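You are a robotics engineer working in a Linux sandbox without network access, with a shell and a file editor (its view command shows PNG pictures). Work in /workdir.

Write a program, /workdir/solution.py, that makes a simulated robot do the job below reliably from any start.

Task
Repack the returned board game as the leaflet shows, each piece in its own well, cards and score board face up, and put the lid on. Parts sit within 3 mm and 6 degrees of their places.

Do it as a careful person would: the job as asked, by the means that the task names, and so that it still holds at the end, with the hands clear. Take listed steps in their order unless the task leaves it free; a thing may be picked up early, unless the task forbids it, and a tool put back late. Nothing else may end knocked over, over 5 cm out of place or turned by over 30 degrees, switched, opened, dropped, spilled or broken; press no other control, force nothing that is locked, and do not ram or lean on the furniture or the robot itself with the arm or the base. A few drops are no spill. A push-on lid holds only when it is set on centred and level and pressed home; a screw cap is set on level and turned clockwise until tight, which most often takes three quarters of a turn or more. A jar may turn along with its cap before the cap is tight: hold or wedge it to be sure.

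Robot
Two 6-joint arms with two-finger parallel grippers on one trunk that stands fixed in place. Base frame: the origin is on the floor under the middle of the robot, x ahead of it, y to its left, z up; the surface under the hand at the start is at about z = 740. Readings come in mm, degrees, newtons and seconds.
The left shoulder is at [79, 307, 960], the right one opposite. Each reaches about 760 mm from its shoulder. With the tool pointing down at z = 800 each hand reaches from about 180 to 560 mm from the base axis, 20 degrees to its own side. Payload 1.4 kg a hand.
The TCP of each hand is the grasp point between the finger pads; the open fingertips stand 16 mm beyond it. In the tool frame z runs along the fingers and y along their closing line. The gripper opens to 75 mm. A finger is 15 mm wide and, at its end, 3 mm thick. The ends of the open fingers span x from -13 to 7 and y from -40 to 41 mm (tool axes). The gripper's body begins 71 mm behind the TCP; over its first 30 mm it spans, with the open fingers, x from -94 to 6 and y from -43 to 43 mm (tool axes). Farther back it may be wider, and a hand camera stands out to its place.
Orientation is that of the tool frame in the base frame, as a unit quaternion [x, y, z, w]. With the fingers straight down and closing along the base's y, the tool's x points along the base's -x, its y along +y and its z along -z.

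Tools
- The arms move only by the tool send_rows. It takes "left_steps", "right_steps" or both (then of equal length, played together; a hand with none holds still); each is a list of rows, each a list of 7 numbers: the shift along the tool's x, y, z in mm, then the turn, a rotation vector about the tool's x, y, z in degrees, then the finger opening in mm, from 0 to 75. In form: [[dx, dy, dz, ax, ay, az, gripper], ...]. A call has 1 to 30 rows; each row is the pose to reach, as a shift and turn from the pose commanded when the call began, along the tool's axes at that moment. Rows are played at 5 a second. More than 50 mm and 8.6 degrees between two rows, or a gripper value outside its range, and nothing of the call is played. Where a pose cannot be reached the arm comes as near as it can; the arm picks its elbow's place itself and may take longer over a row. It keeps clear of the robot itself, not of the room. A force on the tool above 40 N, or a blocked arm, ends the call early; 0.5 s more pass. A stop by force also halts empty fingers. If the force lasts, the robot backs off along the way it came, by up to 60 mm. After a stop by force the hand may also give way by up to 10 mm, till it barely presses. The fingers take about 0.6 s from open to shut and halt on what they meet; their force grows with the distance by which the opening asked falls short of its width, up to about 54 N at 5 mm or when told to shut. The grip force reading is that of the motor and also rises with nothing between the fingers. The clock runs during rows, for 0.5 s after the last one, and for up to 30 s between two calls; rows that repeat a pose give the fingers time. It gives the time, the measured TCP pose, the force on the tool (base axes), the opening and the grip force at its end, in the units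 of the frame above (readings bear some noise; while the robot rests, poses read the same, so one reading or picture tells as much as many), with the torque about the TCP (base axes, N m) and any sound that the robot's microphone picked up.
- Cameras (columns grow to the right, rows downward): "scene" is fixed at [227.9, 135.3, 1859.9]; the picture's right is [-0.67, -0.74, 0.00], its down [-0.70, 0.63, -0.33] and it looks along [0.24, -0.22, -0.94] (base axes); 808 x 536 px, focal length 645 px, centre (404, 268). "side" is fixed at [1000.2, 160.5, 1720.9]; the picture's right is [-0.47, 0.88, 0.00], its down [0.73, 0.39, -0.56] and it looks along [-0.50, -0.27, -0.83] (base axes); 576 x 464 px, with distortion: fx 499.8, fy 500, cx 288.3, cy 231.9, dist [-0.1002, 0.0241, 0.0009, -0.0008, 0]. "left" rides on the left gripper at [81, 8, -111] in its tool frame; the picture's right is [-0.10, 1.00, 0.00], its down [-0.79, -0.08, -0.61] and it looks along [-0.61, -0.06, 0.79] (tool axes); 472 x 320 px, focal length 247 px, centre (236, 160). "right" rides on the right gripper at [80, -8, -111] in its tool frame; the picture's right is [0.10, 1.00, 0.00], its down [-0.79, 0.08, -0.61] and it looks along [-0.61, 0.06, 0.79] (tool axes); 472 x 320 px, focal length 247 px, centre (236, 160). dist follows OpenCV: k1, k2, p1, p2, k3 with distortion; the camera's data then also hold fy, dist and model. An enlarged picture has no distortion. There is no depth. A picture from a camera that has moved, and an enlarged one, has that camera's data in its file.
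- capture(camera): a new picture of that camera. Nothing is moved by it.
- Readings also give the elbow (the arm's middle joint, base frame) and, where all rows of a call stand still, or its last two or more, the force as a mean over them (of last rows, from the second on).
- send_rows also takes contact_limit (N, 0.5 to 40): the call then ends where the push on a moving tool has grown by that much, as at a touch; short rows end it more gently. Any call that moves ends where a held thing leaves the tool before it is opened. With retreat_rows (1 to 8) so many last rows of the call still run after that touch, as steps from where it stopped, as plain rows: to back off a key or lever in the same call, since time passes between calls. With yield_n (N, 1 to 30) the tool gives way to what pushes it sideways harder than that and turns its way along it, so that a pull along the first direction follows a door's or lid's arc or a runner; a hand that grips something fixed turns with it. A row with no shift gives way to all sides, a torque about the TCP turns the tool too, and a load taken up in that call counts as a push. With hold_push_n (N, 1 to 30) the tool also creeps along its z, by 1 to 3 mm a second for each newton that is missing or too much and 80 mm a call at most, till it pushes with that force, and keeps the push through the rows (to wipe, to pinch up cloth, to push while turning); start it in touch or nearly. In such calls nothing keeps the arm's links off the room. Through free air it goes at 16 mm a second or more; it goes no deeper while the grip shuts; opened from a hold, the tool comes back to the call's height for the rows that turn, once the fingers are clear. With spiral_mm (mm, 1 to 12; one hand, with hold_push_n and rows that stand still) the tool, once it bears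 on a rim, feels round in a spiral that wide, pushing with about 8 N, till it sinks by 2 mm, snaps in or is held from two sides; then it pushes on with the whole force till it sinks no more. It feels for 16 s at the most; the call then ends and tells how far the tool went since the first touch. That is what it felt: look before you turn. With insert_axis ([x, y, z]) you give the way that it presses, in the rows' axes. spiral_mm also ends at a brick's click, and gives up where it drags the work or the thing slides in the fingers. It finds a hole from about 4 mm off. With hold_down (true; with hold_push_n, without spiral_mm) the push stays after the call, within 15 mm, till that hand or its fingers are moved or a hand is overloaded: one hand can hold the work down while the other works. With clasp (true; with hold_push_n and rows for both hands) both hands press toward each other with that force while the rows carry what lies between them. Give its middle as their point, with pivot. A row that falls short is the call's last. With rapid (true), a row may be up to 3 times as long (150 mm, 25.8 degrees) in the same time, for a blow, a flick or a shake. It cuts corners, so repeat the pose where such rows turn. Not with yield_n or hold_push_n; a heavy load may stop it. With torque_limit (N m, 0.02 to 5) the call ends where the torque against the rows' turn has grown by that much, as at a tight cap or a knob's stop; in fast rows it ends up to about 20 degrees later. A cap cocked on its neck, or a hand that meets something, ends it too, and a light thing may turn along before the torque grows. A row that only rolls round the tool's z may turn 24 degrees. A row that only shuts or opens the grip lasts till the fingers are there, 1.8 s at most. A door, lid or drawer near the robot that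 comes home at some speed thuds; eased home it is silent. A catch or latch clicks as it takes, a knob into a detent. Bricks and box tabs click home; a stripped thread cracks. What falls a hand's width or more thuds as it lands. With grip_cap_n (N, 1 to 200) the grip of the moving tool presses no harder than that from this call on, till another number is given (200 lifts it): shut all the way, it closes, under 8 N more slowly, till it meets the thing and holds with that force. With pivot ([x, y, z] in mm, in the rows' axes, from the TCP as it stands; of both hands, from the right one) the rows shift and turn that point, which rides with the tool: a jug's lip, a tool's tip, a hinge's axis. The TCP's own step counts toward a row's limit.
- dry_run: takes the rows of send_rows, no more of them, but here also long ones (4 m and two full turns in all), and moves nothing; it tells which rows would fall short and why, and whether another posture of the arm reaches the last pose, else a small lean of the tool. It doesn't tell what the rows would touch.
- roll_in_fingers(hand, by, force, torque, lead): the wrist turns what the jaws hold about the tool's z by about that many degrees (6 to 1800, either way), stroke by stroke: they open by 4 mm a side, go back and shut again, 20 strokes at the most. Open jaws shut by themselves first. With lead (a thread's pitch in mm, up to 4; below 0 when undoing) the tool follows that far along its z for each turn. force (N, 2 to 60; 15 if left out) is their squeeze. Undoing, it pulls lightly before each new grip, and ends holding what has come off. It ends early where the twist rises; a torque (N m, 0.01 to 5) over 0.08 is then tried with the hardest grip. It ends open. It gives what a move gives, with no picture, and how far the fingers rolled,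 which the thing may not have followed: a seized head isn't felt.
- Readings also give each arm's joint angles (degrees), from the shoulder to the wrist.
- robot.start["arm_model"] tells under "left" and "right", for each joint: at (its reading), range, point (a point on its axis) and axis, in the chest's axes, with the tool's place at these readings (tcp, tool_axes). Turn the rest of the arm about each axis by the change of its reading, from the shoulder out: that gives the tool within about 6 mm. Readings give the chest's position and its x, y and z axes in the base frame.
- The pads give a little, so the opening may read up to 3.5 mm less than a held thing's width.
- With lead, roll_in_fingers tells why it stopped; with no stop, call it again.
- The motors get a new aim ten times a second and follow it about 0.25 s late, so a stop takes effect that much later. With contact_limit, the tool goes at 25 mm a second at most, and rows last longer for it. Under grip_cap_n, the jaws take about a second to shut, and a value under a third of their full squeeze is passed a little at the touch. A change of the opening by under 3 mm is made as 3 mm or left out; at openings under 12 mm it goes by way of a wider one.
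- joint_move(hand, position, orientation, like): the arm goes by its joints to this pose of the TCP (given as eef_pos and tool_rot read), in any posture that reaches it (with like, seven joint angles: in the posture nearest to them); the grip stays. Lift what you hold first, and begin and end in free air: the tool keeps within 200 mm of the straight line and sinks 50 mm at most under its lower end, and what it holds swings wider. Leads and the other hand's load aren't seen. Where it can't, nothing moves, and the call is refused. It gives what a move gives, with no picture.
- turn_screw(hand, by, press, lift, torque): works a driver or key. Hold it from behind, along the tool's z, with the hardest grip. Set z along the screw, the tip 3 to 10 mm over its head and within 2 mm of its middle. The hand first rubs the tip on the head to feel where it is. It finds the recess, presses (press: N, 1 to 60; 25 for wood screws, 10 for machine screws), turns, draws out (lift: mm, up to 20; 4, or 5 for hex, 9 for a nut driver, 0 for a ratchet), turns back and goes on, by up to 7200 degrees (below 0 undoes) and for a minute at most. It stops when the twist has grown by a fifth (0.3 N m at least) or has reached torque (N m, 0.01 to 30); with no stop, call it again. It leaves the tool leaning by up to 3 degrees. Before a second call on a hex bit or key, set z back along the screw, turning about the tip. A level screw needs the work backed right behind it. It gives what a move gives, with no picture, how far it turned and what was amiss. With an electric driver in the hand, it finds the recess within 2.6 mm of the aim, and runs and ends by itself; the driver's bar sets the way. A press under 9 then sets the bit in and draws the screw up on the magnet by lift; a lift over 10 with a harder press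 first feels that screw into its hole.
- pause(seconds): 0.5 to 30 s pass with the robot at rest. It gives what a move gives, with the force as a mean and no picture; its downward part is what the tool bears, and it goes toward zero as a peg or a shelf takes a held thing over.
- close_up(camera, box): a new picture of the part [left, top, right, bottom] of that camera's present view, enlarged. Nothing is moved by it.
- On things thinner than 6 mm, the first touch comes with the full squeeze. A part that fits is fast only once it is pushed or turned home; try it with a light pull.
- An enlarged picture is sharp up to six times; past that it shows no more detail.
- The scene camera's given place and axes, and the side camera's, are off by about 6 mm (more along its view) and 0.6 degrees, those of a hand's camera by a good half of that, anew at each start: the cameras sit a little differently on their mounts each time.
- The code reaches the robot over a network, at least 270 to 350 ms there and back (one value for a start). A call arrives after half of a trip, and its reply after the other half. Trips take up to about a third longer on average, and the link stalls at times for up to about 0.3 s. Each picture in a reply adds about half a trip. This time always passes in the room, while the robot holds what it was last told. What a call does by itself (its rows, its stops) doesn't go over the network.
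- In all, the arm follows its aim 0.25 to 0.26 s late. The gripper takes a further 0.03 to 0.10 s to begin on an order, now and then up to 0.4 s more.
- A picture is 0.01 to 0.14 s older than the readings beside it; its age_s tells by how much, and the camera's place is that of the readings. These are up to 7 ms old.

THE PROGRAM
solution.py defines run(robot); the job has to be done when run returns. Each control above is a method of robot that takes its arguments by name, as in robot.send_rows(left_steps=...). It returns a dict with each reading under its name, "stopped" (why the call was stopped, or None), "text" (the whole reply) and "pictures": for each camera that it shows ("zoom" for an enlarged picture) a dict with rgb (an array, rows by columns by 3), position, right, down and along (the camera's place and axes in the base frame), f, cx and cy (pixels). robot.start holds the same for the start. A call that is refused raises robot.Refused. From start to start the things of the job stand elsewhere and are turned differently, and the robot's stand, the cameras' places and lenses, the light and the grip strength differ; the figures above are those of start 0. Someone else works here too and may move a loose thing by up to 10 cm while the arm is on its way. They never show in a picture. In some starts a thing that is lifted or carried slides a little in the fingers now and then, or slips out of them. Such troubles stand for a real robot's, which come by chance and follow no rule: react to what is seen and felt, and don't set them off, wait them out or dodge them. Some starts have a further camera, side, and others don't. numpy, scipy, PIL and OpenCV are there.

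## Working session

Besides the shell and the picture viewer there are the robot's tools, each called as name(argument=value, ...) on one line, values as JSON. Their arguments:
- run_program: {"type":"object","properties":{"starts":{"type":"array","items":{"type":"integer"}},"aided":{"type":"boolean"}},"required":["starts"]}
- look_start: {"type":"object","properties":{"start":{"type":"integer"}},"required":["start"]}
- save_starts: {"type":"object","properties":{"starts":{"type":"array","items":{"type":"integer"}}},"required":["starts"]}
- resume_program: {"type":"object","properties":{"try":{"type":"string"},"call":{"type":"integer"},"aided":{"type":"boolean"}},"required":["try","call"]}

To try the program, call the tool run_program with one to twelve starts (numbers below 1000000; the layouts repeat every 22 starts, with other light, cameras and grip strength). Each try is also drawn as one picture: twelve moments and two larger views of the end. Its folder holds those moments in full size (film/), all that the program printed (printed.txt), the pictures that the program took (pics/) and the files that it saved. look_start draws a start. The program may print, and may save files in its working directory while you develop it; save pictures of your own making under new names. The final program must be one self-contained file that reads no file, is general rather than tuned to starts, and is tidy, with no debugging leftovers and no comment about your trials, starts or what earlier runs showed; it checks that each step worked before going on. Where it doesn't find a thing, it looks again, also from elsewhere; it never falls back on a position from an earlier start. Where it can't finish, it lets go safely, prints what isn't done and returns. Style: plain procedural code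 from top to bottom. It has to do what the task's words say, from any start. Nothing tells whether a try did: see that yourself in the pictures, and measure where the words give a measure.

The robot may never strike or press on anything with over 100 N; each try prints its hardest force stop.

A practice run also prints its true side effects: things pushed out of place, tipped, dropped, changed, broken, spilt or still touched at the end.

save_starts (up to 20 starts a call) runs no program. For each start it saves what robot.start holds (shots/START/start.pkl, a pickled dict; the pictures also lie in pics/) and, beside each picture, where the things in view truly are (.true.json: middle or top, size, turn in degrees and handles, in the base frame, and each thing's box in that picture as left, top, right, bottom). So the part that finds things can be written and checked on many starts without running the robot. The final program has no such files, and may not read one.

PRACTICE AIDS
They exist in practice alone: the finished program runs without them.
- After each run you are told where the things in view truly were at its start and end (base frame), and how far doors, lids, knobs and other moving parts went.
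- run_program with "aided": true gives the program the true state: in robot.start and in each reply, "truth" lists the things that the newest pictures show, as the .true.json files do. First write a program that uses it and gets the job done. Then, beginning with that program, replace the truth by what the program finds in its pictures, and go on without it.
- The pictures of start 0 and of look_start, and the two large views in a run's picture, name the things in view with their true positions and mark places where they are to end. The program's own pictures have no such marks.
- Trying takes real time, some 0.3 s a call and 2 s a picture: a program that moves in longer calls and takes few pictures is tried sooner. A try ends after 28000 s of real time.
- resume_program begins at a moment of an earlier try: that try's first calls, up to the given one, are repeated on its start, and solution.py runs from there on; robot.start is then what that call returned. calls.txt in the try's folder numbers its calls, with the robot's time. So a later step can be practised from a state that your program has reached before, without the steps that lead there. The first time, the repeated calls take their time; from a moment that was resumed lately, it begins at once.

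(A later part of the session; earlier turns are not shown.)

```bash
cd /workdir; wc -l src/*.py dev/*.py; cat src/p0_head.py src/p1_arm.py
```

```text
   99 src/p0_head.py
   97 src/p1_arm.py
  145 src/p2_things.py
  143 src/p3_belief.py
  316 src/p4_sight.py
  223 src/p5_motion.py
  215 src/p6_search.py
   67 dev/base.py
   10 dev/build.py
   26 dev/dbg.py
   51 dev/exp_clasp.py
   30 dev/geo1.py
    6 dev/h18.py
   24 dev/kin0.py
   12 dev/mont.py
   25 dev/o1.py
   21 dev/o2.py
   25 dev/o3.py
   13 dev/plot.py
   13 dev/run_a.py
   13 dev/t1.py
   23 dev/t2.py
   47 dev/t3.py
    9 dev/t4.py
   25 dev/t5.py
   34 dev/t6.py
   10 dev/tab.py
   20 dev/truecam.py
  107 dev/vis0.py
 1849 total
"""Repack a board game as its leaflet shows and put the lid on.

The program finds the things in the pictures, measures how far the arms and
cameras lie from their readings, pulls the box within reach of both hands, sets
each piece into its well under the eye of the hand camera, and lifts the lid on
between both hands. Every step is checked, and is done again if it went wrong.

Lengths are in mm and angles in radians. Poses are 4x4 matrices.
"""
from types import SimpleNamespace as Record

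import cv2
import numpy as np
from numpy.linalg import inv, norm
from scipy.linalg import block_diag
from scipy.spatial.transform import Rotation

DEG = np.pi / 180
TABLE = 740.0
HANDS = {"left": 1, "right": -1}
X, Y, Z = 0, 1, 2


class Trouble(Exception):
    """A step did not work out: let go, look again and start it afresh."""


# ---------------------------------------------------------------- geometry

def shift(x=0.0, y=0.0, z=0.0):
    pose = np.eye(4)
    pose[:3, 3] = x, y, z
    return pose


def turn(axis, angle):
    """The pose, or stack of poses, that turns about an axis."""
    angle = np.asarray(angle, float)
    pose = np.tile(np.eye(4), angle.shape + (1, 1))
    i, j = (axis + 1) % 3, (axis + 2) % 3
    pose[..., i, i] = pose[..., j, j] = np.cos(angle)
    pose[..., j, i] = np.sin(angle)
    pose[..., i, j] = -np.sin(angle)
    return pose


def on_table(x, y, yaw=0.0):
    return shift(x, y, TABLE) @ turn(Z, yaw)


def raised(pose, height):
    return shift(z=height) @ pose


def carry(pose, points):
    """Points of a frame, as seen from outside it."""
    return np.asarray(points, float) @ np.swapaxes(pose[..., :3, :3], -1, -2) + pose[..., None, :3, 3]


def as_step(pose):
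    """A pose as six numbers: its shift and its rotation vector."""
    return np.r_[pose[:3, 3], Rotation.from_matrix(pose[:3, :3]).as_rotvec()]


def as_pose(step):
    pose = shift(*step[:3])
    pose[:3, :3] = Rotation.from_rotvec(step[3:]).as_matrix()
    return pose


def adjoint(pose):
    """Carries a small step from inside a frame to outside it."""
    axes = pose[:3, :3]
    return np.block([[axes, np.cross(pose[:3, 3], axes.T).T], [np.zeros((3, 3)), axes]])


def between(start, end, mm, degrees):
    """Poses on the straight way from start (left out) to end, in steps no longer than given."""
    step = as_step(inv(start) @ end)
    count = int(max(1, np.ceil(norm(step[:3]) / mm), np.ceil(norm(step[3:]) / (degrees * DEG))))
    return [start @ as_pose(step * k / count) for k in range(1, count + 1)]


def yaw_of(pose):
    return np.arctan2(-pose[0, 1], pose[1, 1])


def wrapped(angle):
    return (angle + np.pi) % (2 * np.pi) - np.pi


def ramp(value, zero, one):
    return np.clip((value - zero) / (one - zero), 0, 1)


def around(count, span=2 * np.pi):
    return np.arange(count) * span / count


# ---------------------------------------------------------------- the arms

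DOWN = np.diag([-1.0, 1, -1, 1])
UPPER_ARM, FOREARM, FOREARM_RISE, WRIST_LINK = 264.0, 245.0, 60.0, 74.0
WRIST_TO_TCP = np.array([-44.0, 0, -166.3])
JOINT_AXES = (Z, Y, Y, Y, X, Z)
JOINT_LOW = np.array([-148, -88, 22, -88, 2, -118]) * DEG
JOINT_HIGH = np.array([173, 118, 175, 88, 178, 118]) * DEG
PARKED = np.array([-80, -5, 100, 85, 90, 0]) * DEG
LINK_MASSES = ((1, (0, 0, 132), 1.24), (2, (120, 0, 55), 0.85), (3, (0, 0, -50), 0.46),
               (4, (0, 0, -20), 0.35), (5, (-5, 0, -70), 0.65))

# A finger in slices across the tool's z: z, least x, and thickness.
FINGER = np.array([(16, -4.5, 2.0), (0, -20, 4.3), (-12, -32, 6.3), (-39, -60, 17), (-52, -94, 23), (-70, -94, 23)])
FINGER_FRONT = 7.0
PAD = np.array([0.0, 0, 10])


def shoulder(hand):
    return np.array([60.0, 300 * HANDS[hand], 960])


def joint_signs(hand):
    return np.array([-HANDS[hand], 1, 1, 1, HANDS[hand], HANDS[hand]])


def link_poses(hand, joints):
    """The frames of the six joints and, last, of the tool."""
    angles = (joints - np.array([0, 0, 90, 90, 90, 0]) * DEG) * joint_signs(hand)
    links = (shoulder(hand), (20, 0, 0), (0, 0, UPPER_ARM), (FOREARM, 0, FOREARM_RISE), (0, 0, -WRIST_LINK), (0, 0, 0))
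    poses = [np.eye(4)]
    for link, axis, angle in zip(links, JOINT_AXES, angles):
        poses.append(poses[-1] @ shift(*link) @ turn(axis, angle))
    return poses[1:] + [poses[-1] @ shift(*WRIST_TO_TCP) @ DOWN]


def tool_at(hand, joints):
    return link_poses(hand, joints)[-1]


def joints_for(hand, tool):
    """The joint angles for a tool pose or a stack of them; nan where the arm is too short."""
    flange = tool @ DOWN
    wrist = tool[..., :3, 3] - flange[..., :3, :3] @ WRIST_TO_TCP - shoulder(hand)
    bearing = np.arctan2(wrist[..., 1], wrist[..., 0])
    local = turn(Z, -bearing) @ flange
    pitch = np.arctan2(local[..., 0, 2], local[..., 2, 2])
    lean = np.arcsin(np.clip(-local[..., 1, 2], -1, 1))
    roll = np.arctan2(local[..., 1, 0], local[..., 1, 1])
    out = np.hypot(wrist[..., 0], wrist[..., 1]) - 20 + WRIST_LINK * np.sin(pitch)
    up = wrist[..., 2] + WRIST_LINK * np.cos(pitch)
    forearm = np.hypot(FOREARM, FOREARM_RISE)
    cosine = (out ** 2 + up ** 2 - UPPER_ARM ** 2 - forearm ** 2) / (2 * UPPER_ARM * forearm)
    bend = np.arccos(np.where(np.abs(cosine) <= 1, cosine, np.nan))
    second = np.arctan2(out, up) - np.arctan2(forearm * np.sin(bend), UPPER_ARM + forearm * np.cos(bend))
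    third = bend + np.arctan2(FOREARM_RISE, FOREARM)
    side = HANDS[hand]
    return np.stack([-side * bearing, second, third, pitch + np.pi - second - third,
                     np.pi / 2 + side * lean, side * roll], -1)


def weight_torques(hand, joints):
    """What the arm's own weight puts on each joint, in N m."""
    poses = link_poses(hand, joints)
    torques = np.zeros(6)
    for link, point, mass in LINK_MASSES:
        middle = carry(poses[link], [point])[0]
        for j in range(link + 1):
            lever, axis = (middle - poses[j][:3, 3]) / 1000, poses[j][:3, JOINT_AXES[j]]
            torques[j] += 9.81 * mass * (axis[1] * lever[0] - axis[0] * lever[1])
    return torques * joint_signs(hand)


def finger_piece(slices, side, opening):
    return np.array([(x, side * (opening / 2 + y), z)
                     for z, back, thick in slices for x in (back, FINGER_FRONT) for y in (0, thick)])


def hand_pieces(opening):
    """The hand as convex pieces, the two fingertips first."""
    fingers = [finger_piece(slices, side, opening) for slices in (FINGER[:3], FINGER[2:]) for side in (1, -1)]
    return fingers + [shift(-46, 0, -90)[:3, 3] + block(108, 124, 44)]


def hand_points(opening):
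    """Balls that cover the hand where it could touch something: rows of x, y, z and radius."""
    heights = np.r_[16:-20:-3.0, -20:-53:-6.0]
    back, thick = (np.interp(-heights, -FINGER[:, 0], FINGER[:, k]) for k in (1, 2))
    balls = [(x, side * (opening / 2 + y), z, 0) for z, b, t in zip(heights, back, thick)
             for side in (1, -1) for x in (b, FINGER_FRONT) for y in (0, t)]
    balls += [(x, side * (opening / 2 + y), z, 0) for side in (1, -1)
              for x, y, z in ((1, 1, 16), (-76, 0, -46), (-76, 20, -46), (-94, 0, -52), (-94, 23, -52))]
    balls += [(x, y, -80, 10) for x in (-88, -58, -30, 0) for y in (-52, -26, 0, 26, 52)]
    balls += [(80, 0, -111, 20), (50, 0, -122, 12), (20, 0, -130, 12), (-44, 0, -130, 50), (-44, 0, -185, 45)]
    return np.array(balls)
```

```bash
cd /workdir; cat src/p2_things.py src/p3_belief.py
```

```text
# ---------------------------------------------------------------- the game

BOX_X, BOX_Y, BOX_TOP, WALL = 110.0, 75.0, 48.0, 2.0
INSERT_TOP, FENCE_TOP, WELL_GAP = 22.0, 45.0, 1.2
LID_SIZE = np.array([226.0, 156, 32])
EVERY_WAY = turn(Z, around(24))


def block(x, y, z, rounding=0.0):
    """The corner points of a block about the origin."""
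    corners = np.array([(i, j, k) for i in (-1, 1) for j in (-1, 1) for k in (-1, 1)])
    if not rounding:
        return corners * (x / 2, y / 2, z / 2)
    ways = np.array([(i, j, k) for i in range(3) for j in range(3) for k in range(3)][1:], float)
    ways = np.unique(np.round(ways / norm(ways, axis=1)[:, None], 3), axis=0)
    return (corners[:, None] * (np.array([x, y, z]) / 2 - rounding + rounding * ways)).reshape(-1, 3)


def lathe(profile):
    """The points of a round body, from pairs of radius and height."""
    angles = around(40)
    return np.vstack([np.c_[r * np.cos(angles), r * np.sin(angles), np.full(40, z)] for r, z in profile])


def new_thing(name, size, parts, **more):
    """Parts are convex and make the outline; marks are flat colours on top of them.

    Rests are the ways in which the thing lies on a table, turns the ways in which it looks the same.
    A grip is the tool's pose in the thing's frame with the width between the pads.
    """
    size = np.array(size, float)
    thing = Record(name=name, size=size, parts=parts, marks=[], solids=[(np.zeros(3), size / 2)],
                   rests=[shift(z=size[2] / 2)], turns=np.eye(4)[None], grips=[], seat=None, rim=INSERT_TOP,
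                   found=False, holder=None, packed=False, tries=0)
    thing.__dict__.update(more)
    return thing


def grips(height, widths, tilts=(-20, -10, 0, 10, 20, 32, 44, 54), along=0.0):
    """Grips with the pads at a height, for each pair of yaw and width and each tilt."""
    return [(shift(along, 0, height) @ turn(Z, yaw * DEG) @ turn(Y, -tilt * DEG) @ DOWN @ shift(*-PAD), width)
            for yaw, width in widths for tilt in tilts]


def new_cards(colour, x):
    return new_thing(colour + " cards", (66, 45, 18), [(block(66, 45, 18, 0.8), colour)], seat=shift(x, 32, 24),
                     turns=turn(Z, around(2)), grips=grips(5, [(0, 45), (90, 66)]))


def new_tub():
    parts = [(lathe([(18, 7), (18, 12.3), (17.3, 13)]), "yellow"), (lathe([(17.4, -13), (17.4, 7)]), "grey")]
    return new_thing("tub", (36, 36, 26), parts, seat=shift(78, 32, 17), turns=EVERY_WAY, grips=grips(9, [(0, 36)]))


def new_timer():
    caps = [(lathe([(11, 28 * s), (11, 34.3 * s), (10.3, 35 * s)]), "green") for s in (1, -1)]
    lying = turn(Y, 90 * DEG)
    return new_thing("timer", (22, 22, 70), caps + [(lathe([(10, -28), (10, 28)]), None)],
                     rests=[shift(z=35), raised(lying, 11)], seat=shift(62, -17, 21) @ lying,
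                     turns=np.concatenate([EVERY_WAY, EVERY_WAY @ turn(Y, np.pi)]),
                     grips=grips(0, [(0, 21)], (0, 20, 40, 50, 56, 62, 70, 80, 90, 100, 110, 122, 134, 144)))


def new_die(name, x):
    return new_thing(name, (18, 18, 18), [(block(18, 18, 18, 1.5), "red")], seat=shift(x, -50, 21),
                     turns=turn(Z, around(4)), grips=grips(5, [(0, 18)]),
                     marks=[(lathe([(1.9, 9)]) + (4.7 * i, 4.7 * j, 0), "white")
                            for i, j in ((0, 0), (1, 1), (1, -1), (-1, 1), (-1, -1))])


def new_pawn(colour, x):
    head = [(6.5 * np.sin(a), 9.5 - 6.5 * np.cos(a)) for a in np.linspace(0.3, np.pi, 12)]
    profiles = [[(9, -16), (9, -12), (7.5, -8.5)], [(7.5, -8.5), (5, -4)], [(5, -4), (4, 0)], [(4, 0), (4, 5)], head]
    return new_thing(colour + " pawn", (18, 18, 32), [(lathe(p), colour) for p in profiles], seat=shift(x, -43, 23),
                     rests=[shift(z=16), raised(turn(Y, 96 * DEG), 7.6)], turns=EVERY_WAY,
                     grips=grips(9.5, [(0, 13)]))


def new_board():
    stripes = [(block(188, 8, 0) + (0, y, 6), colour)
               for y, colour in ((15, "red"), (5, "yellow"), (-5, "green"), (-15, "blue"))]
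    return new_thing("score board", (200, 50, 12), [(block(200, 50, 12, 0.8), "tan")], marks=stripes,
                     seat=shift(0, 32, 39), rim=FENCE_TOP, grips=grips(3.5, [(0, 50), (180, 50)]))


def new_lid():
    marks = [(block(226, 84, 0) + (0, 36, 16), "tan"), (block(226, 72, 0) + (0, -42, 16), "teal")]
    return new_thing("lid", LID_SIZE, [(block(*LID_SIZE), "teal")], marks=marks,
                     seat=shift(z=BOX_TOP + WALL - LID_SIZE[2] / 2), rim=BOX_TOP)


def new_box():
    """The box's frame lies in the middle of its floor, y towards the wells of the cards."""
    solids = [((0, 0, INSERT_TOP / 2), (BOX_X - WALL, BOX_Y - WALL, INSERT_TOP / 2))]
    for s in (1, -1):
        solids += [((s * (BOX_X - 1), 0, BOX_TOP / 2), (1, BOX_Y, BOX_TOP / 2)),
                   ((0, s * (BOX_Y - 1), BOX_TOP / 2), (BOX_X, 1, BOX_TOP / 2)),
                   ((s * 104, 32, 34), (3, 31, 12)),
                   ((s * 98, 3.8, 34), (8, 2.6, 12)), ((s * 98, 60.2, 34), (8, 2.6, 12))]
    shell = block(2 * BOX_X, 2 * BOX_Y, BOX_TOP) + (0, 0, BOX_TOP / 2)
    return new_thing("box", (2 * BOX_X, 2 * BOX_Y, BOX_TOP), [(shell, "teal")], rests=[np.eye(4)],
                     solids=[(np.array(middle, float), np.array(half, float)) for middle, half in solids])


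def new_pieces():
    """What goes into the box, in the leaflet's order."""
    pawns = [new_pawn(colour, x) for colour, x in (("green", -85), ("red", -54), ("blue", -23), ("yellow", 8))]
    return [new_cards("orange", -64), new_cards("purple", 14), new_tub(), new_timer(),
            new_die("first die", 46), new_die("second die", 82), *pawns, new_board()]


def extent(thing, pose):
    """The least and the greatest coordinates of a thing at a pose."""
    points = carry(pose, np.vstack([points for points, _ in thing.parts]))
    return points.min(0), points.max(0)


def rectangle_edge(x, y, z, half_x, half_y):
    """Points round a level rectangle, each with its outward direction."""
    rows = []
    for out, along, depth, length in (((1, 0), (0, 1), half_x, half_y), ((0, 1), (1, 0), half_y, half_x)):
        places = np.linspace(3 - length, length - 3, int(length / 2) + 1)
        rows += [(x + s * depth * out[0] + t * along[0], y + s * depth * out[1] + t * along[1], z,
                  s * out[0], s * out[1], 0) for s in (1, -1) for t in places]
    return np.array(rows)


def box_edges(pieces):
    """Edge points of the box, and their kinds: 0 a well's rim, 1 the wall's foot inside,
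    2 and 3 the wall's top inside and outside, 4 the wall's foot outside."""
    wells = []
    for piece in pieces[:-1]:
        low, high = extent(piece, piece.seat)
        (x, y, _), (half_x, half_y, _) = (low + high) / 2, (high - low) / 2 + WELL_GAP
        if len(piece.turns) == len(EVERY_WAY):
            angles = around(int(2 * half_x) + 4)
            out = np.c_[np.cos(angles), np.sin(angles), 0 * angles]
            wells.append(np.c_[out * half_x + (x, y, INSERT_TOP), out])
        else:
            wells.append(rectangle_edge(x, y, INSERT_TOP, half_x, half_y))
    groups = [np.vstack(wells)] + [rectangle_edge(0, 0, z, BOX_X - inset, BOX_Y - inset)
                                   for z, inset in ((INSERT_TOP, WALL), (BOX_TOP, WALL), (BOX_TOP, 0), (0, 0))]
    return np.vstack(groups), np.concatenate([np.full(len(group), k) for k, group in enumerate(groups)])


# ---------------------------------------------------------------- what is known
# One Kalman filter holds the errors of the arms and the cameras and the poses of the things.

OFFSET_SPREAD = np.array([1, 1, 1, 3, 3, 3]) * DEG
SAG = np.array([0, 0.07, 0.07, 0.7, 0.7, 0.3]) * DEG
LASH = np.array([0.15, 0.06, 0.03, 0.05, 0.09, 0.05]) * DEG
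PLAY_SPREAD = np.array([0.11, 0.08, 0.08, 0.13, 0.13, 0.13]) * DEG


def spread(mm, degrees):
    return np.r_[np.broadcast_to(mm, 3), np.broadcast_to(degrees, 3) * DEG]


def flat_spread(mm, degrees):
    """The doubt about a thing that lies on the table."""
    return spread((mm, mm, 0.2), (0.1, 0.1, degrees))


def add_unknown(w, name, value, doubt):
    w.value[name], w.index[name] = value, slice(len(w.cov), len(w.cov) + 6)
    w.cov = block_diag(w.cov, np.diag(doubt ** 2))


def picture_pose(picture):
    pose = shift(*picture["position"])
    axes = np.stack([picture["right"], picture["down"], picture["along"]], 1)
    pose[:3, :3] = Rotation.from_matrix(axes).as_matrix()
    return pose


def read_pose(reply, hand):
    pose = shift(*reply[hand + "_eef_pos"])
    pose[:3, :3] = Rotation.from_quat(reply[hand + "_tool_rot"]).as_matrix()
    return pose


def new_world(robot):
    w = Record(robot=robot, value={}, index={}, cov=np.zeros((0, 0)), arms={}, tints={}, box=new_box(),
               lid=new_lid(), pieces=new_pieces(), leaflet=None, overview=None, work_pose=None, calibrated=False)
    w.things = [w.box, w.lid] + w.pieces
    w.box.edges, w.box.kinds = box_edges(w.pieces)
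    w.box.marks = [(block(2 * (BOX_X - WALL), 2 * (BOX_Y - WALL), 0) + (0, 0, INSERT_TOP), "grey")]
    pictures = robot.start["pictures"]
    for hand in HANDS:
        pose = read_pose(robot.start, hand)
        mount = inv(pose) @ picture_pose(pictures[hand])
        w.arms[hand] = Record(command=pose, joints=joints_for(hand, pose), mount=mount, opening=75.0,
                              width=robot.start[hand + "_gripper_width"], lead=np.zeros(6), parked=False)
        add_unknown(w, hand + " offset", np.zeros(6), OFFSET_SPREAD)
        add_unknown(w, hand + " sag", SAG.copy(), 0.6 * SAG + 1e-6)
        add_unknown(w, hand + " lash", LASH.copy(), np.full(6, 0.06 * DEG))
        add_unknown(w, hand + " base", shift(*shoulder(hand)), spread(4, 0.5))
        add_unknown(w, hand + " play", np.zeros(6), PLAY_SPREAD)
        add_unknown(w, hand, mount, spread(4, 0.4))
    add_unknown(w, "scene", picture_pose(pictures["scene"]), spread((5, 5, 8), 0.6))
    for thing in w.things:
        add_unknown(w, thing.name, np.eye(4), np.ones(6))
    w.first_cov = w.cov.copy()
    return w


def note_joints(w, hand, joints):
    """Takes in a new reading; the more a joint has turned, the less is known of its play."""
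    arm, at = w.arms[hand], w.index[hand + " play"]
    keep = 0.97 * np.exp(-np.abs(joints - arm.joints) / (0.8 * DEG))
    arm.lead = np.clip(arm.lead + (joints - arm.joints) / (0.2 * DEG), -1, 1)
    arm.joints = joints
    w.value[hand + " play"] *= keep
    w.cov[at] *= keep[:, None]
    w.cov[:, at] *= keep
    w.cov[at, at] += np.diag((1 - keep ** 2) * PLAY_SPREAD ** 2)


def joint_error(w, hand, joints):
    return w.value[hand + " offset"] + w.value[hand + " sag"] * weight_torques(hand, joints)


def tool_belief(w, hand):
    """The tool's true pose, and how it changes with the unknowns."""
    read, lead = w.arms[hand].joints, w.arms[hand].lead
    loose = w.value[hand + " play"] - w.value[hand + " lash"] * lead
    poses = link_poses(hand, read + joint_error(w, hand, read) + loose)
    by_joint = np.stack([adjoint(inv(poses[-1]) @ pose)[:, 3 + axis] for pose, axis in zip(poses, JOINT_AXES)], 1)
    by_joint *= joint_signs(hand)
    slope = np.zeros((6, len(w.cov)))
    slope[:, w.index[hand + " offset"]] = slope[:, w.index[hand + " play"]] = by_joint
    slope[:, w.index[hand + " sag"]] = by_joint * weight_torques(hand, read)
    slope[:, w.index[hand + " lash"]] = -by_joint * lead
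    from_base = shift(*-shoulder(hand)) @ poses[-1]
    slope[:, w.index[hand + " base"]] = adjoint(inv(from_base))
    return w.value[hand + " base"] @ from_base, slope


def belief(w, name, holder):
    """The pose of a camera or thing, which may ride on a hand, and how it changes with the unknowns."""
    base, slope = tool_belief(w, holder) if holder else (np.eye(4), np.zeros((6, len(w.cov))))
    if name is None:
        return base, slope
    slope = adjoint(inv(w.value[name])) @ slope
    slope[:, w.index[name]] += np.eye(6)
    return base @ w.value[name], slope


def tool_pose(w, hand):
    return tool_belief(w, hand)[0]


def camera_belief(w, camera):
    return belief(w, camera, camera if camera in HANDS else None)


def pose_of(w, thing):
    return belief(w, thing.name, thing.holder)[0] if thing.holder else w.value[thing.name]


def loosen(w, thing, doubt):
    """Adds doubt about a thing's pose, along the axes of its holder or else of the base."""
    axes, at = w.value[thing.name][:3, :3], w.index[thing.name]
    inward = block_diag(axes.T, axes.T)
    w.cov[at, at] += inward @ np.diag(doubt ** 2) @ inward.T


def suppose(w, thing, pose, doubt, holder=None):
    """Forgets what was known of a thing and takes it to be at a pose."""
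    at = w.index[thing.name]
    w.cov[at] = w.cov[:, at] = 0
    w.value[thing.name] = inv(tool_pose(w, holder)) @ pose if holder else pose.copy()
    thing.found, thing.holder = True, holder
    loosen(w, thing, doubt)


def learn(w, slope, prior, step, information):
    """Takes in a fitted step of a relative pose, with the information that the picture gave on it."""
    weight = inv(prior)
    gain = w.cov @ slope.T
    change = gain @ weight @ step
    w.cov -= gain @ (weight - weight @ inv(information + weight) @ weight) @ gain.T
    w.cov = (w.cov + w.cov.T) / 2
    for name, at in w.index.items():
        value = w.value[name]
        w.value[name] = value + change[at] if value.ndim == 1 else value @ as_pose(change[at])
```

```bash
cd /workdir; cat src/p4_sight.py
```

```text
# ---------------------------------------------------------------- pictures

# Hue and its tolerance in degrees, and the saturations between which a colour comes to count.
COLOURS = {"red": (-10, 22, 0.2, 0.4), "orange": (-58, 16, 0.15, 0.35), "yellow": (-85, 13, 0.3, 0.55),
           "tan": (-68, 24, 0.1, 0.22), "green": (-147, 22, 0.4, 0.56), "teal": (160, 26, 0.15, 0.3),
           "blue": (136, 24, 0.2, 0.4), "purple": (61, 32, 0.07, 0.2)}
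MAT_TINT, MAT_FROM_WHITE = np.array([-0.15, -0.29]), np.array([-0.21, -0.16])
# How red, green and blue change outwards across each kind of edge of the box.
BOX_CUES = np.array([[0.5, 0.5, 0], [-0.8, 0, 0.3], [-0.8, 0, 0.3], [0.7, 0.3, -0.6], [0.7, 0.3, -0.8]])


def chroma(rgb):
    logs = np.log(rgb + 8)
    return logs[..., ::2] - logs[..., 1:2]


def likeness(view, rgb, colour):
    """How much each pixel looks like a colour, from 0 to 1."""
    from_mat = chroma(rgb) - view.tint
    if colour == "mat":
        return ramp(norm(from_mat, axis=-1), 0.2, 0.11)
    tone = from_mat + MAT_FROM_WHITE
    saturation, level = norm(tone, axis=-1), rgb[..., 1] / view.level
    if colour == "white":
        return ramp(saturation, 0.3, 0.2) * ramp(level, 1.05, 1.3)
    if colour == "grey":
        return ramp(saturation, 0.22, 0.14) * ramp(level, 0.2, 0.35)
    if colour == "dark":
        return ramp(saturation, 0.4, 0.25) * ramp(level, 0.75, 0.55) * ramp(norm(from_mat, axis=-1), 0.08, 0.16)
    hue, tolerance, faint, clear = COLOURS[colour]
    off = np.abs(wrapped(np.arctan2(tone[..., 1], tone[..., 0]) - hue * DEG)) / DEG
    return ramp(saturation, faint, clear) * ramp(off, 1.4 * tolerance, 0.8 * tolerance)


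def new_view(w, camera, picture):
    rgb = cv2.GaussianBlur(np.asarray(picture["rgb"], np.float32), (0, 0), 0.7)
    view = Record(camera=camera, rgb=rgb, f=picture["f"], centre=np.array([picture["cx"], picture["cy"]]),
                  size=np.array(rgb.shape[1::-1]), joints=None)
    if camera in HANDS:
        joints = joints_for(camera, picture_pose(picture) @ inv(w.arms[camera].mount))
        view.joints = joints if np.isfinite(joints).all() else w.arms[camera].joints
        note_joints(w, camera, view.joints)
    sample = rgb[::4, ::4]
    tones = chroma(sample)
    mat = (norm(tones - MAT_TINT, axis=-1) < 0.17) & (sample[..., 1] > 50)
    if mat.mean() > 0.15:
        w.tints[camera] = np.median(tones[mat], 0), np.median(sample[mat, 1])
    view.tint, view.level = w.tints.get(camera, (MAT_TINT, 125.0))
    return view


def take_view(w, camera):
    view = new_view(w, camera, w.robot.capture(camera=camera)["pictures"][camera])
    return view


def project(view, points):
    """Pixels of points given in the camera's frame."""
    return view.centre + view.f * points[..., :2] / np.maximum(points[..., 2:], 5)


def take_close_view(w, camera, points, margin):
    """An enlarged picture of the points and a margin in mm around them."""
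    first = w.robot.start["pictures"][camera]
    size = np.array(first["rgb"].shape[1::-1])
    local = carry(inv(camera_belief(w, camera)[0]), points)
    pixels = project(Record(f=first["f"], centre=np.array([first["cx"], first["cy"]])), local)
    low, high = np.clip(pixels.min(0), 0, size), np.clip(pixels.max(0), 0, size)
    share = max(1 / 6, ((high - low + 2 * margin * first["f"] / max(local[:, 2].mean(), 50)) / size).max())
    if share > 0.85:
        return take_view(w, camera)
    corner = np.clip((low + high - share * size) / 2, 0, size * (1 - share))
    reply = w.robot.close_up(camera=camera, box=np.r_[corner, corner + share * size].tolist())
    return new_view(w, camera, reply["pictures"]["zoom"])


def view_of(w, camera, thing, margin=8.0):
    return take_close_view(w, camera, carry(pose_of(w, thing), np.vstack([p for p, _ in thing.parts])), margin)


def sample(view, pixels):
    flat = (pixels.reshape(len(pixels), -1, 2) - 0.5).astype(np.float32)
    rgb = cv2.remap(view.rgb, flat, None, cv2.INTER_LINEAR, borderMode=cv2.BORDER_REPLICATE)
    return rgb.reshape(pixels.shape[:-1] + (3,))


def hull(pixels):
    """The indices of the corners of a convex outline, and the outward normals of its sides."""
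    order = cv2.convexHull(pixels.astype(np.float32), returnPoints=False).ravel()
    sides = np.roll(pixels[order], -1, 0) - pixels[order]
    return order, sides[:, ::-1] * (1, -1) / (norm(sides, axis=1)[:, None] + 1e-9)


def outside(pixels, outline):
    """How far pixels lie outside the convex outline of other pixels; below 0 inside it."""
    order, normals = hull(outline)
    return (pixels @ normals.T - (outline[order] * normals).sum(1)).max(-1)


def hand_outlines(w, view):
    """The outlines of the hands that may hide something in a picture."""
    to_camera = inv(camera_belief(w, view.camera)[0])
    outlines = []
    for hand, arm in w.arms.items():
        if hand == view.camera or not (arm.parked or view.camera in HANDS):
            pieces = hand_pieces(arm.width)
            if hand != view.camera:
                pieces += [block(130, 110, 170) + (-44, 0, -190), block(100, 40, 40) + (50, 0, -118)]
            outlines += [project(view, carry(to_camera @ tool_pose(w, hand), piece)) for piece in pieces]
    return outlines


def in_sight(view, pixels, outlines, margin):
    free = ((pixels > margin) & (pixels < view.size - margin)).all(-1)
    for outline in outlines:
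        free &= outside(pixels, outline) > margin
    return free


def solids_of(w, things):
    """The blocks that make up things, as pairs of a pose and half sizes."""
    return [(pose @ shift(*middle), half) for thing in things if thing.found
            for pose in [pose_of(w, thing)] for middle, half in thing.solids]


def blocked(points, eye, solids):
    """Which points are hidden from an eye by solids."""
    hidden = np.zeros(len(points), bool)
    for pose, half in solids:
        local = carry(inv(pose), np.vstack([points, eye]))
        ray = local[-1] - local[:-1] + 1e-9
        a, b = (0.2 - half - local[:-1]) / ray, (half - 0.2 - local[:-1]) / ray
        enter, leave = np.minimum(a, b).max(1), np.maximum(a, b).min(1)
        hidden |= (leave > np.maximum(enter, 0)) & (enter < 1)
    return hidden


# ---------------------------------------------------------------- matching coloured shapes

def match(w, view, thing, poses, reach, facing=False, from_above=False, ground="mat"):
    """Slides a thing's coloured shape over a picture, level or facing the camera, by up to reach.

    The poses share one place. Gives the best few pairs of a score from 0 to 1 and a pose.
    """
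    camera = camera_belief(w, view.camera)[0]
    plane = shift(*poses[0][:3, 3])
    if facing:
        plane[:3, :3] = camera[:3, :3]
    else:
        plane[2, 3] = extent(thing, poses[0])[1][2] - thing.size.min() / 5
    eye = np.array([0, 0, 1e5]) if from_above else (inv(plane) @ camera)[:3, 3]
    cell = np.sqrt(thing.size[:2].prod()) / (9 if from_above else 24)
    cell = min(cell, 6.0 if from_above else 2.5)
    shapes = []
    for pose in poses:
        parts = sorted(thing.parts, key=lambda part: -norm(carry(pose, part[0]).mean(0) - camera[:3, 3]))
        local = [(carry(inv(plane) @ pose, points), colour) for points, colour in parts + thing.marks]
        shapes.append([((eye + (p - eye) * eye[2] / (eye[2] - p[:, 2:]))[:, :2] / cell, colour) for p, colour in local])
    ring = 2 if from_above else 4
    half = int(min(max(np.abs(p).max() for shape in shapes for p, _ in shape), 120)) + ring + 1
    moves = (np.broadcast_to(reach, 2) / cell).astype(int) + 1
    grid = np.meshgrid(*[np.arange(-half - m, half + m + 1) * cell for m in moves], [0.0])
    points = carry(inv(camera) @ plane, np.stack(grid, -1)[:, :, 0])
    pixels = project(view, points)
    seen = in_sight(view, pixels, [] if thing.name is None else hand_outlines(w, view), 1) & (points[..., 2] > 20)
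    if from_above:
        rgb = sample(view, pixels)
    else:
        blur = 0.4 * cell * view.f / norm(eye)
        rgb = sample(Record(rgb=cv2.GaussianBlur(view.rgb, (0, 0), blur)), pixels)
    colours = sorted({colour for _, colour in thing.parts + thing.marks if colour})
    glare = 0.5 * likeness(view, rgb, "white")
    layers = [likeness(view, rgb, colour) for colour in colours]
    backdrop = likeness(view, rgb, "mat") if ground == "mat" else 1 - np.max(layers, 0)
    layers = [np.maximum(layer, glare * (colour != "dark")) for layer, colour in zip(layers, colours)]

    def total(layer, mask):
        return cv2.matchTemplate((layer * seen).astype(np.float32), mask.astype(np.float32), cv2.TM_CCORR)

    scores = []
    for shape in shapes:
        labels = np.zeros((2 * half + 1, 2 * half + 1), np.uint8)
        for outline, colour in shape:
            corners = cv2.convexHull(np.round((outline + half) * 16).astype(np.int32))
            if colour:
                cv2.fillConvexPoly(labels, corners, 1 + colours.index(colour), shift=4)
            else:
                labels[(cv2.fillConvexPoly(labels * 0, corners, 1, shift=4) > 0) & (labels == 0)] = 255
        body = (labels > 0) & (labels < 255)
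        rim = (cv2.distanceTransform((labels == 0).astype(np.uint8), cv2.DIST_L2, 3) <= ring) & (labels == 0)
        inner = sum(total(layer, labels == 1 + k) for k, layer in enumerate(layers))
        scores.append(inner / np.maximum(total(1, body), 0.4 * body.sum())
                      * total(backdrop, rim) / np.maximum(total(1, rim), 0.3 * rim.sum()))
    best, which = np.max(scores, 0), np.argmax(scores, 0)
    matches = []
    for _ in range(4):
        row, column = np.unravel_index(best.argmax(), best.shape)
        move = plane[:3, :2] @ (np.array([column, row]) - moves) * cell
        matches.append((float(best[row, column]), shift(*move) @ poses[which[row, column]]))
        cv2.circle(best, (int(column), int(row)), int(thing.size[:2].min() / cell), 0, -1)
    return matches


# ---------------------------------------------------------------- fitting edges

def outline_points(view, thing, pose):
    """Points on a thing's outline in its own frame, their outward normals in the picture, and their parts."""
    outlines = [project(view, carry(pose, points)) for points, _ in thing.parts]
    spacing = max(2.0, 0.06 * np.sqrt(thing.size[:2].prod()) * view.f / max(norm(pose[:3, 3]), 120) / 2)
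    found = []
    for k, ((points, colour), outline) in enumerate(zip(thing.parts, outlines)):
        if colour is None:
            continue
        order, normals = hull(outline)
        ahead = np.roll(order, -1)
        ends = np.r_[0, np.cumsum(norm(outline[ahead] - outline[order], axis=1))]
        places = np.interp(np.linspace(0, ends[-1], int(np.clip(ends[-1] / spacing, 8, 500)), endpoint=False) + 0.5,
                           ends, np.arange(len(ends)))
        side = np.minimum(places.astype(int), len(order) - 1)
        samples = points[order[side]] + (places - side)[:, None] * (points[ahead[side]] - points[order[side]])
        pixels, keep = project(view, carry(pose, samples)), np.ones(len(samples), bool)
        for j, (other, other_colour) in enumerate(thing.parts):
            nearer = norm(carry(pose, other).mean(0)) < norm(carry(pose, points).mean(0))
            if j != k and (nearer or other_colour == colour):
                keep &= outside(pixels, outlines[j]) > -0.3
        found.append((samples[keep], normals[side[keep]], np.full(keep.sum(), k)))
    return [np.concatenate(column) for column in zip(*found)]


def box_points(view, box, pose):
    """The same for the edges of the box that stand out from where it is seen, with their kinds."""
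    eye, points, out, kinds = inv(pose)[:3, 3], box.edges[:, :3], box.edges[:, 3:], box.kinds
    facing = ((eye - points) * out).sum(1) > 0
    keep = np.where((kinds == 1) | (kinds == 3), ~facing, facing | (kinds == 0))
    behind = points + (points - eye) * ((BOX_TOP - INSERT_TOP) / max(eye[2] - BOX_TOP, 1))
    keep &= (kinds != 2) | (np.abs(behind[:, :2]) < (BOX_X - 4, BOX_Y - 4)).all(1)
    keep &= ~blocked(points, eye, [(shift(*middle), half) for middle, half in box.solids])
    points, out = points[keep], out[keep]
    pixels = project(view, carry(pose, points))
    along = project(view, carry(pose, points + 0.5 * np.cross((0, 0, 1), out))) - pixels
    normals = along[:, ::-1] * (1, -1) / (norm(along, axis=1)[:, None] + 1e-9)
    normals *= np.sign(((project(view, carry(pose, points + 0.5 * out)) - pixels) * normals).sum(1))[:, None]
    return points, normals, kinds[keep]


def edge_offsets(view, thing, pixels, normals, kinds, reach):
    """How far along its normal each point's edge lies, and how clear that edge is, from 0 to 1."""
    places = np.arange(-reach - 3, reach + 3.01, 0.5)
    line = pixels[:, None] + places[:, None] * normals[:, None]
    across = (normals[:, ::-1] * (1, -1))[:, None]
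    profile = sum(sample(view, line + k * across) for k in (-1, 0, 1)) / 3
    inner, outer = profile[:, 4:-8] + 12, profile[:, 8:-4] + 12
    change, places = 2 * (outer - inner) / (outer + inner), places[6:-6]
    if thing.name == "box":
        strength = (change * BOX_CUES[kinds][:, None]).sum(-1)
    else:
        own = np.zeros(profile.shape[:2])
        for k in np.unique(kinds):
            own[kinds == k] = likeness(view, profile[kinds == k], thing.parts[k][1])
        if thing.name:
            own = np.maximum(own, 0.6 * likeness(view, profile, "white"))
        gate = np.clip(own[:, :-12] - own[:, 12:], 0, 1)
        strength = norm(change - 0.6 * change.mean(-1, keepdims=True), axis=-1) * (0.2 + 0.8 * gate)
    rows = np.arange(len(pixels))
    rank = np.minimum(strength, 0.3 + 0.2 * strength) * np.exp(-0.5 * (places / reach) ** 2)
    at = np.clip(rank.argmax(1), 1, len(places) - 2)
    clear = ramp(strength[rows, at], 0.04, 0.18)
    slope = ((outer - inner) * (change / (outer + inner))[rows, at][:, None]).sum(-1)
    for _ in range(4):
        at = np.clip(at - 1 + np.argmax([slope[rows, at + k] for k in (-1, 0, 1)], 0), 1, len(places) - 2)
    before, peak, after = (slope[rows, at + k] for k in (-1, 0, 1))
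    return places[at] + 0.5 * np.clip(0.5 * (before - after) / np.minimum(before - 2 * peak + after, -1e-9), -1, 1), clear


def fit(w, view, thing, start=None, reach=2.5, need=0.45):
    """Fits a thing's edges to a picture, looking up to reach mm aside, and gives the share that fits.

    The filter learns from it if that share is as large as needed.
    """
    camera, by_camera = camera_belief(w, view.camera)
    world, by_thing = belief(w, thing.name, thing.holder)
    expected = inv(camera) @ world
    slope = by_thing - adjoint(inv(expected)) @ by_camera
    prior = slope @ w.cov @ slope.T + np.diag(spread(0.08, 0.05) ** 2)
    pose = expected if start is None else inv(camera) @ start
    scale = view.f / max(norm(pose[:3, 3]), 120)
    outlines = hand_outlines(w, view) if thing.name else []
    solids = solids_of(w, [other for other in w.things if other is not thing and thing.name])
    tolerance = max(1.0, 0.3 * scale)
    for pixels_aside in np.geomspace(max(reach * scale, 4), max(0.6 * scale, 2.5), 5):
        points, normals, kinds = (box_points if thing.name == "box" else outline_points)(view, thing, pose)
        local = carry(pose, points)
        pixels = project(view, local)
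        keep = in_sight(view, pixels, outlines, max(3, scale)) & (local[:, 2] > 20)
        keep &= ~blocked(carry(camera, local), camera[:3, 3], solids)
        if keep.sum() < 12:
            return 0.0
        points, normals, pixels, kinds = points[keep], normals[keep], pixels[keep], kinds[keep]
        offsets, clear = edge_offsets(view, thing, pixels, normals, kinds, pixels_aside)
        targets = (pixels * normals).sum(1) + offsets
        for _ in range(3):
            local = carry(pose, points)
            errors = targets - (project(view, local) * normals).sum(1)
            pull = np.c_[normals, -(normals * local[:, :2]).sum(1) / local[:, 2]] * view.f / local[:, 2:] @ pose[:3, :3]
            rows = np.c_[pull, np.cross(points, pull)]
            weights = clear / (1 + (4 * errors / pixels_aside) ** 2) * min(1, 40 / len(points)) / (0.4 * tolerance) ** 2
            information = rows.T @ (rows * weights[:, None])
            away = as_step(inv(expected) @ pose)
            pose = pose @ as_pose(np.linalg.solve(information + inv(prior), rows.T @ (weights * errors) - inv(prior) @ away))
    share = float(np.mean((np.abs(errors) < tolerance) & (clear > 0.3)))
    dbg_fit(w, view, thing, locals())  #DBG
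    if share >= need:
        learn(w, slope, prior, as_step(inv(expected) @ pose), information)
    return share
```

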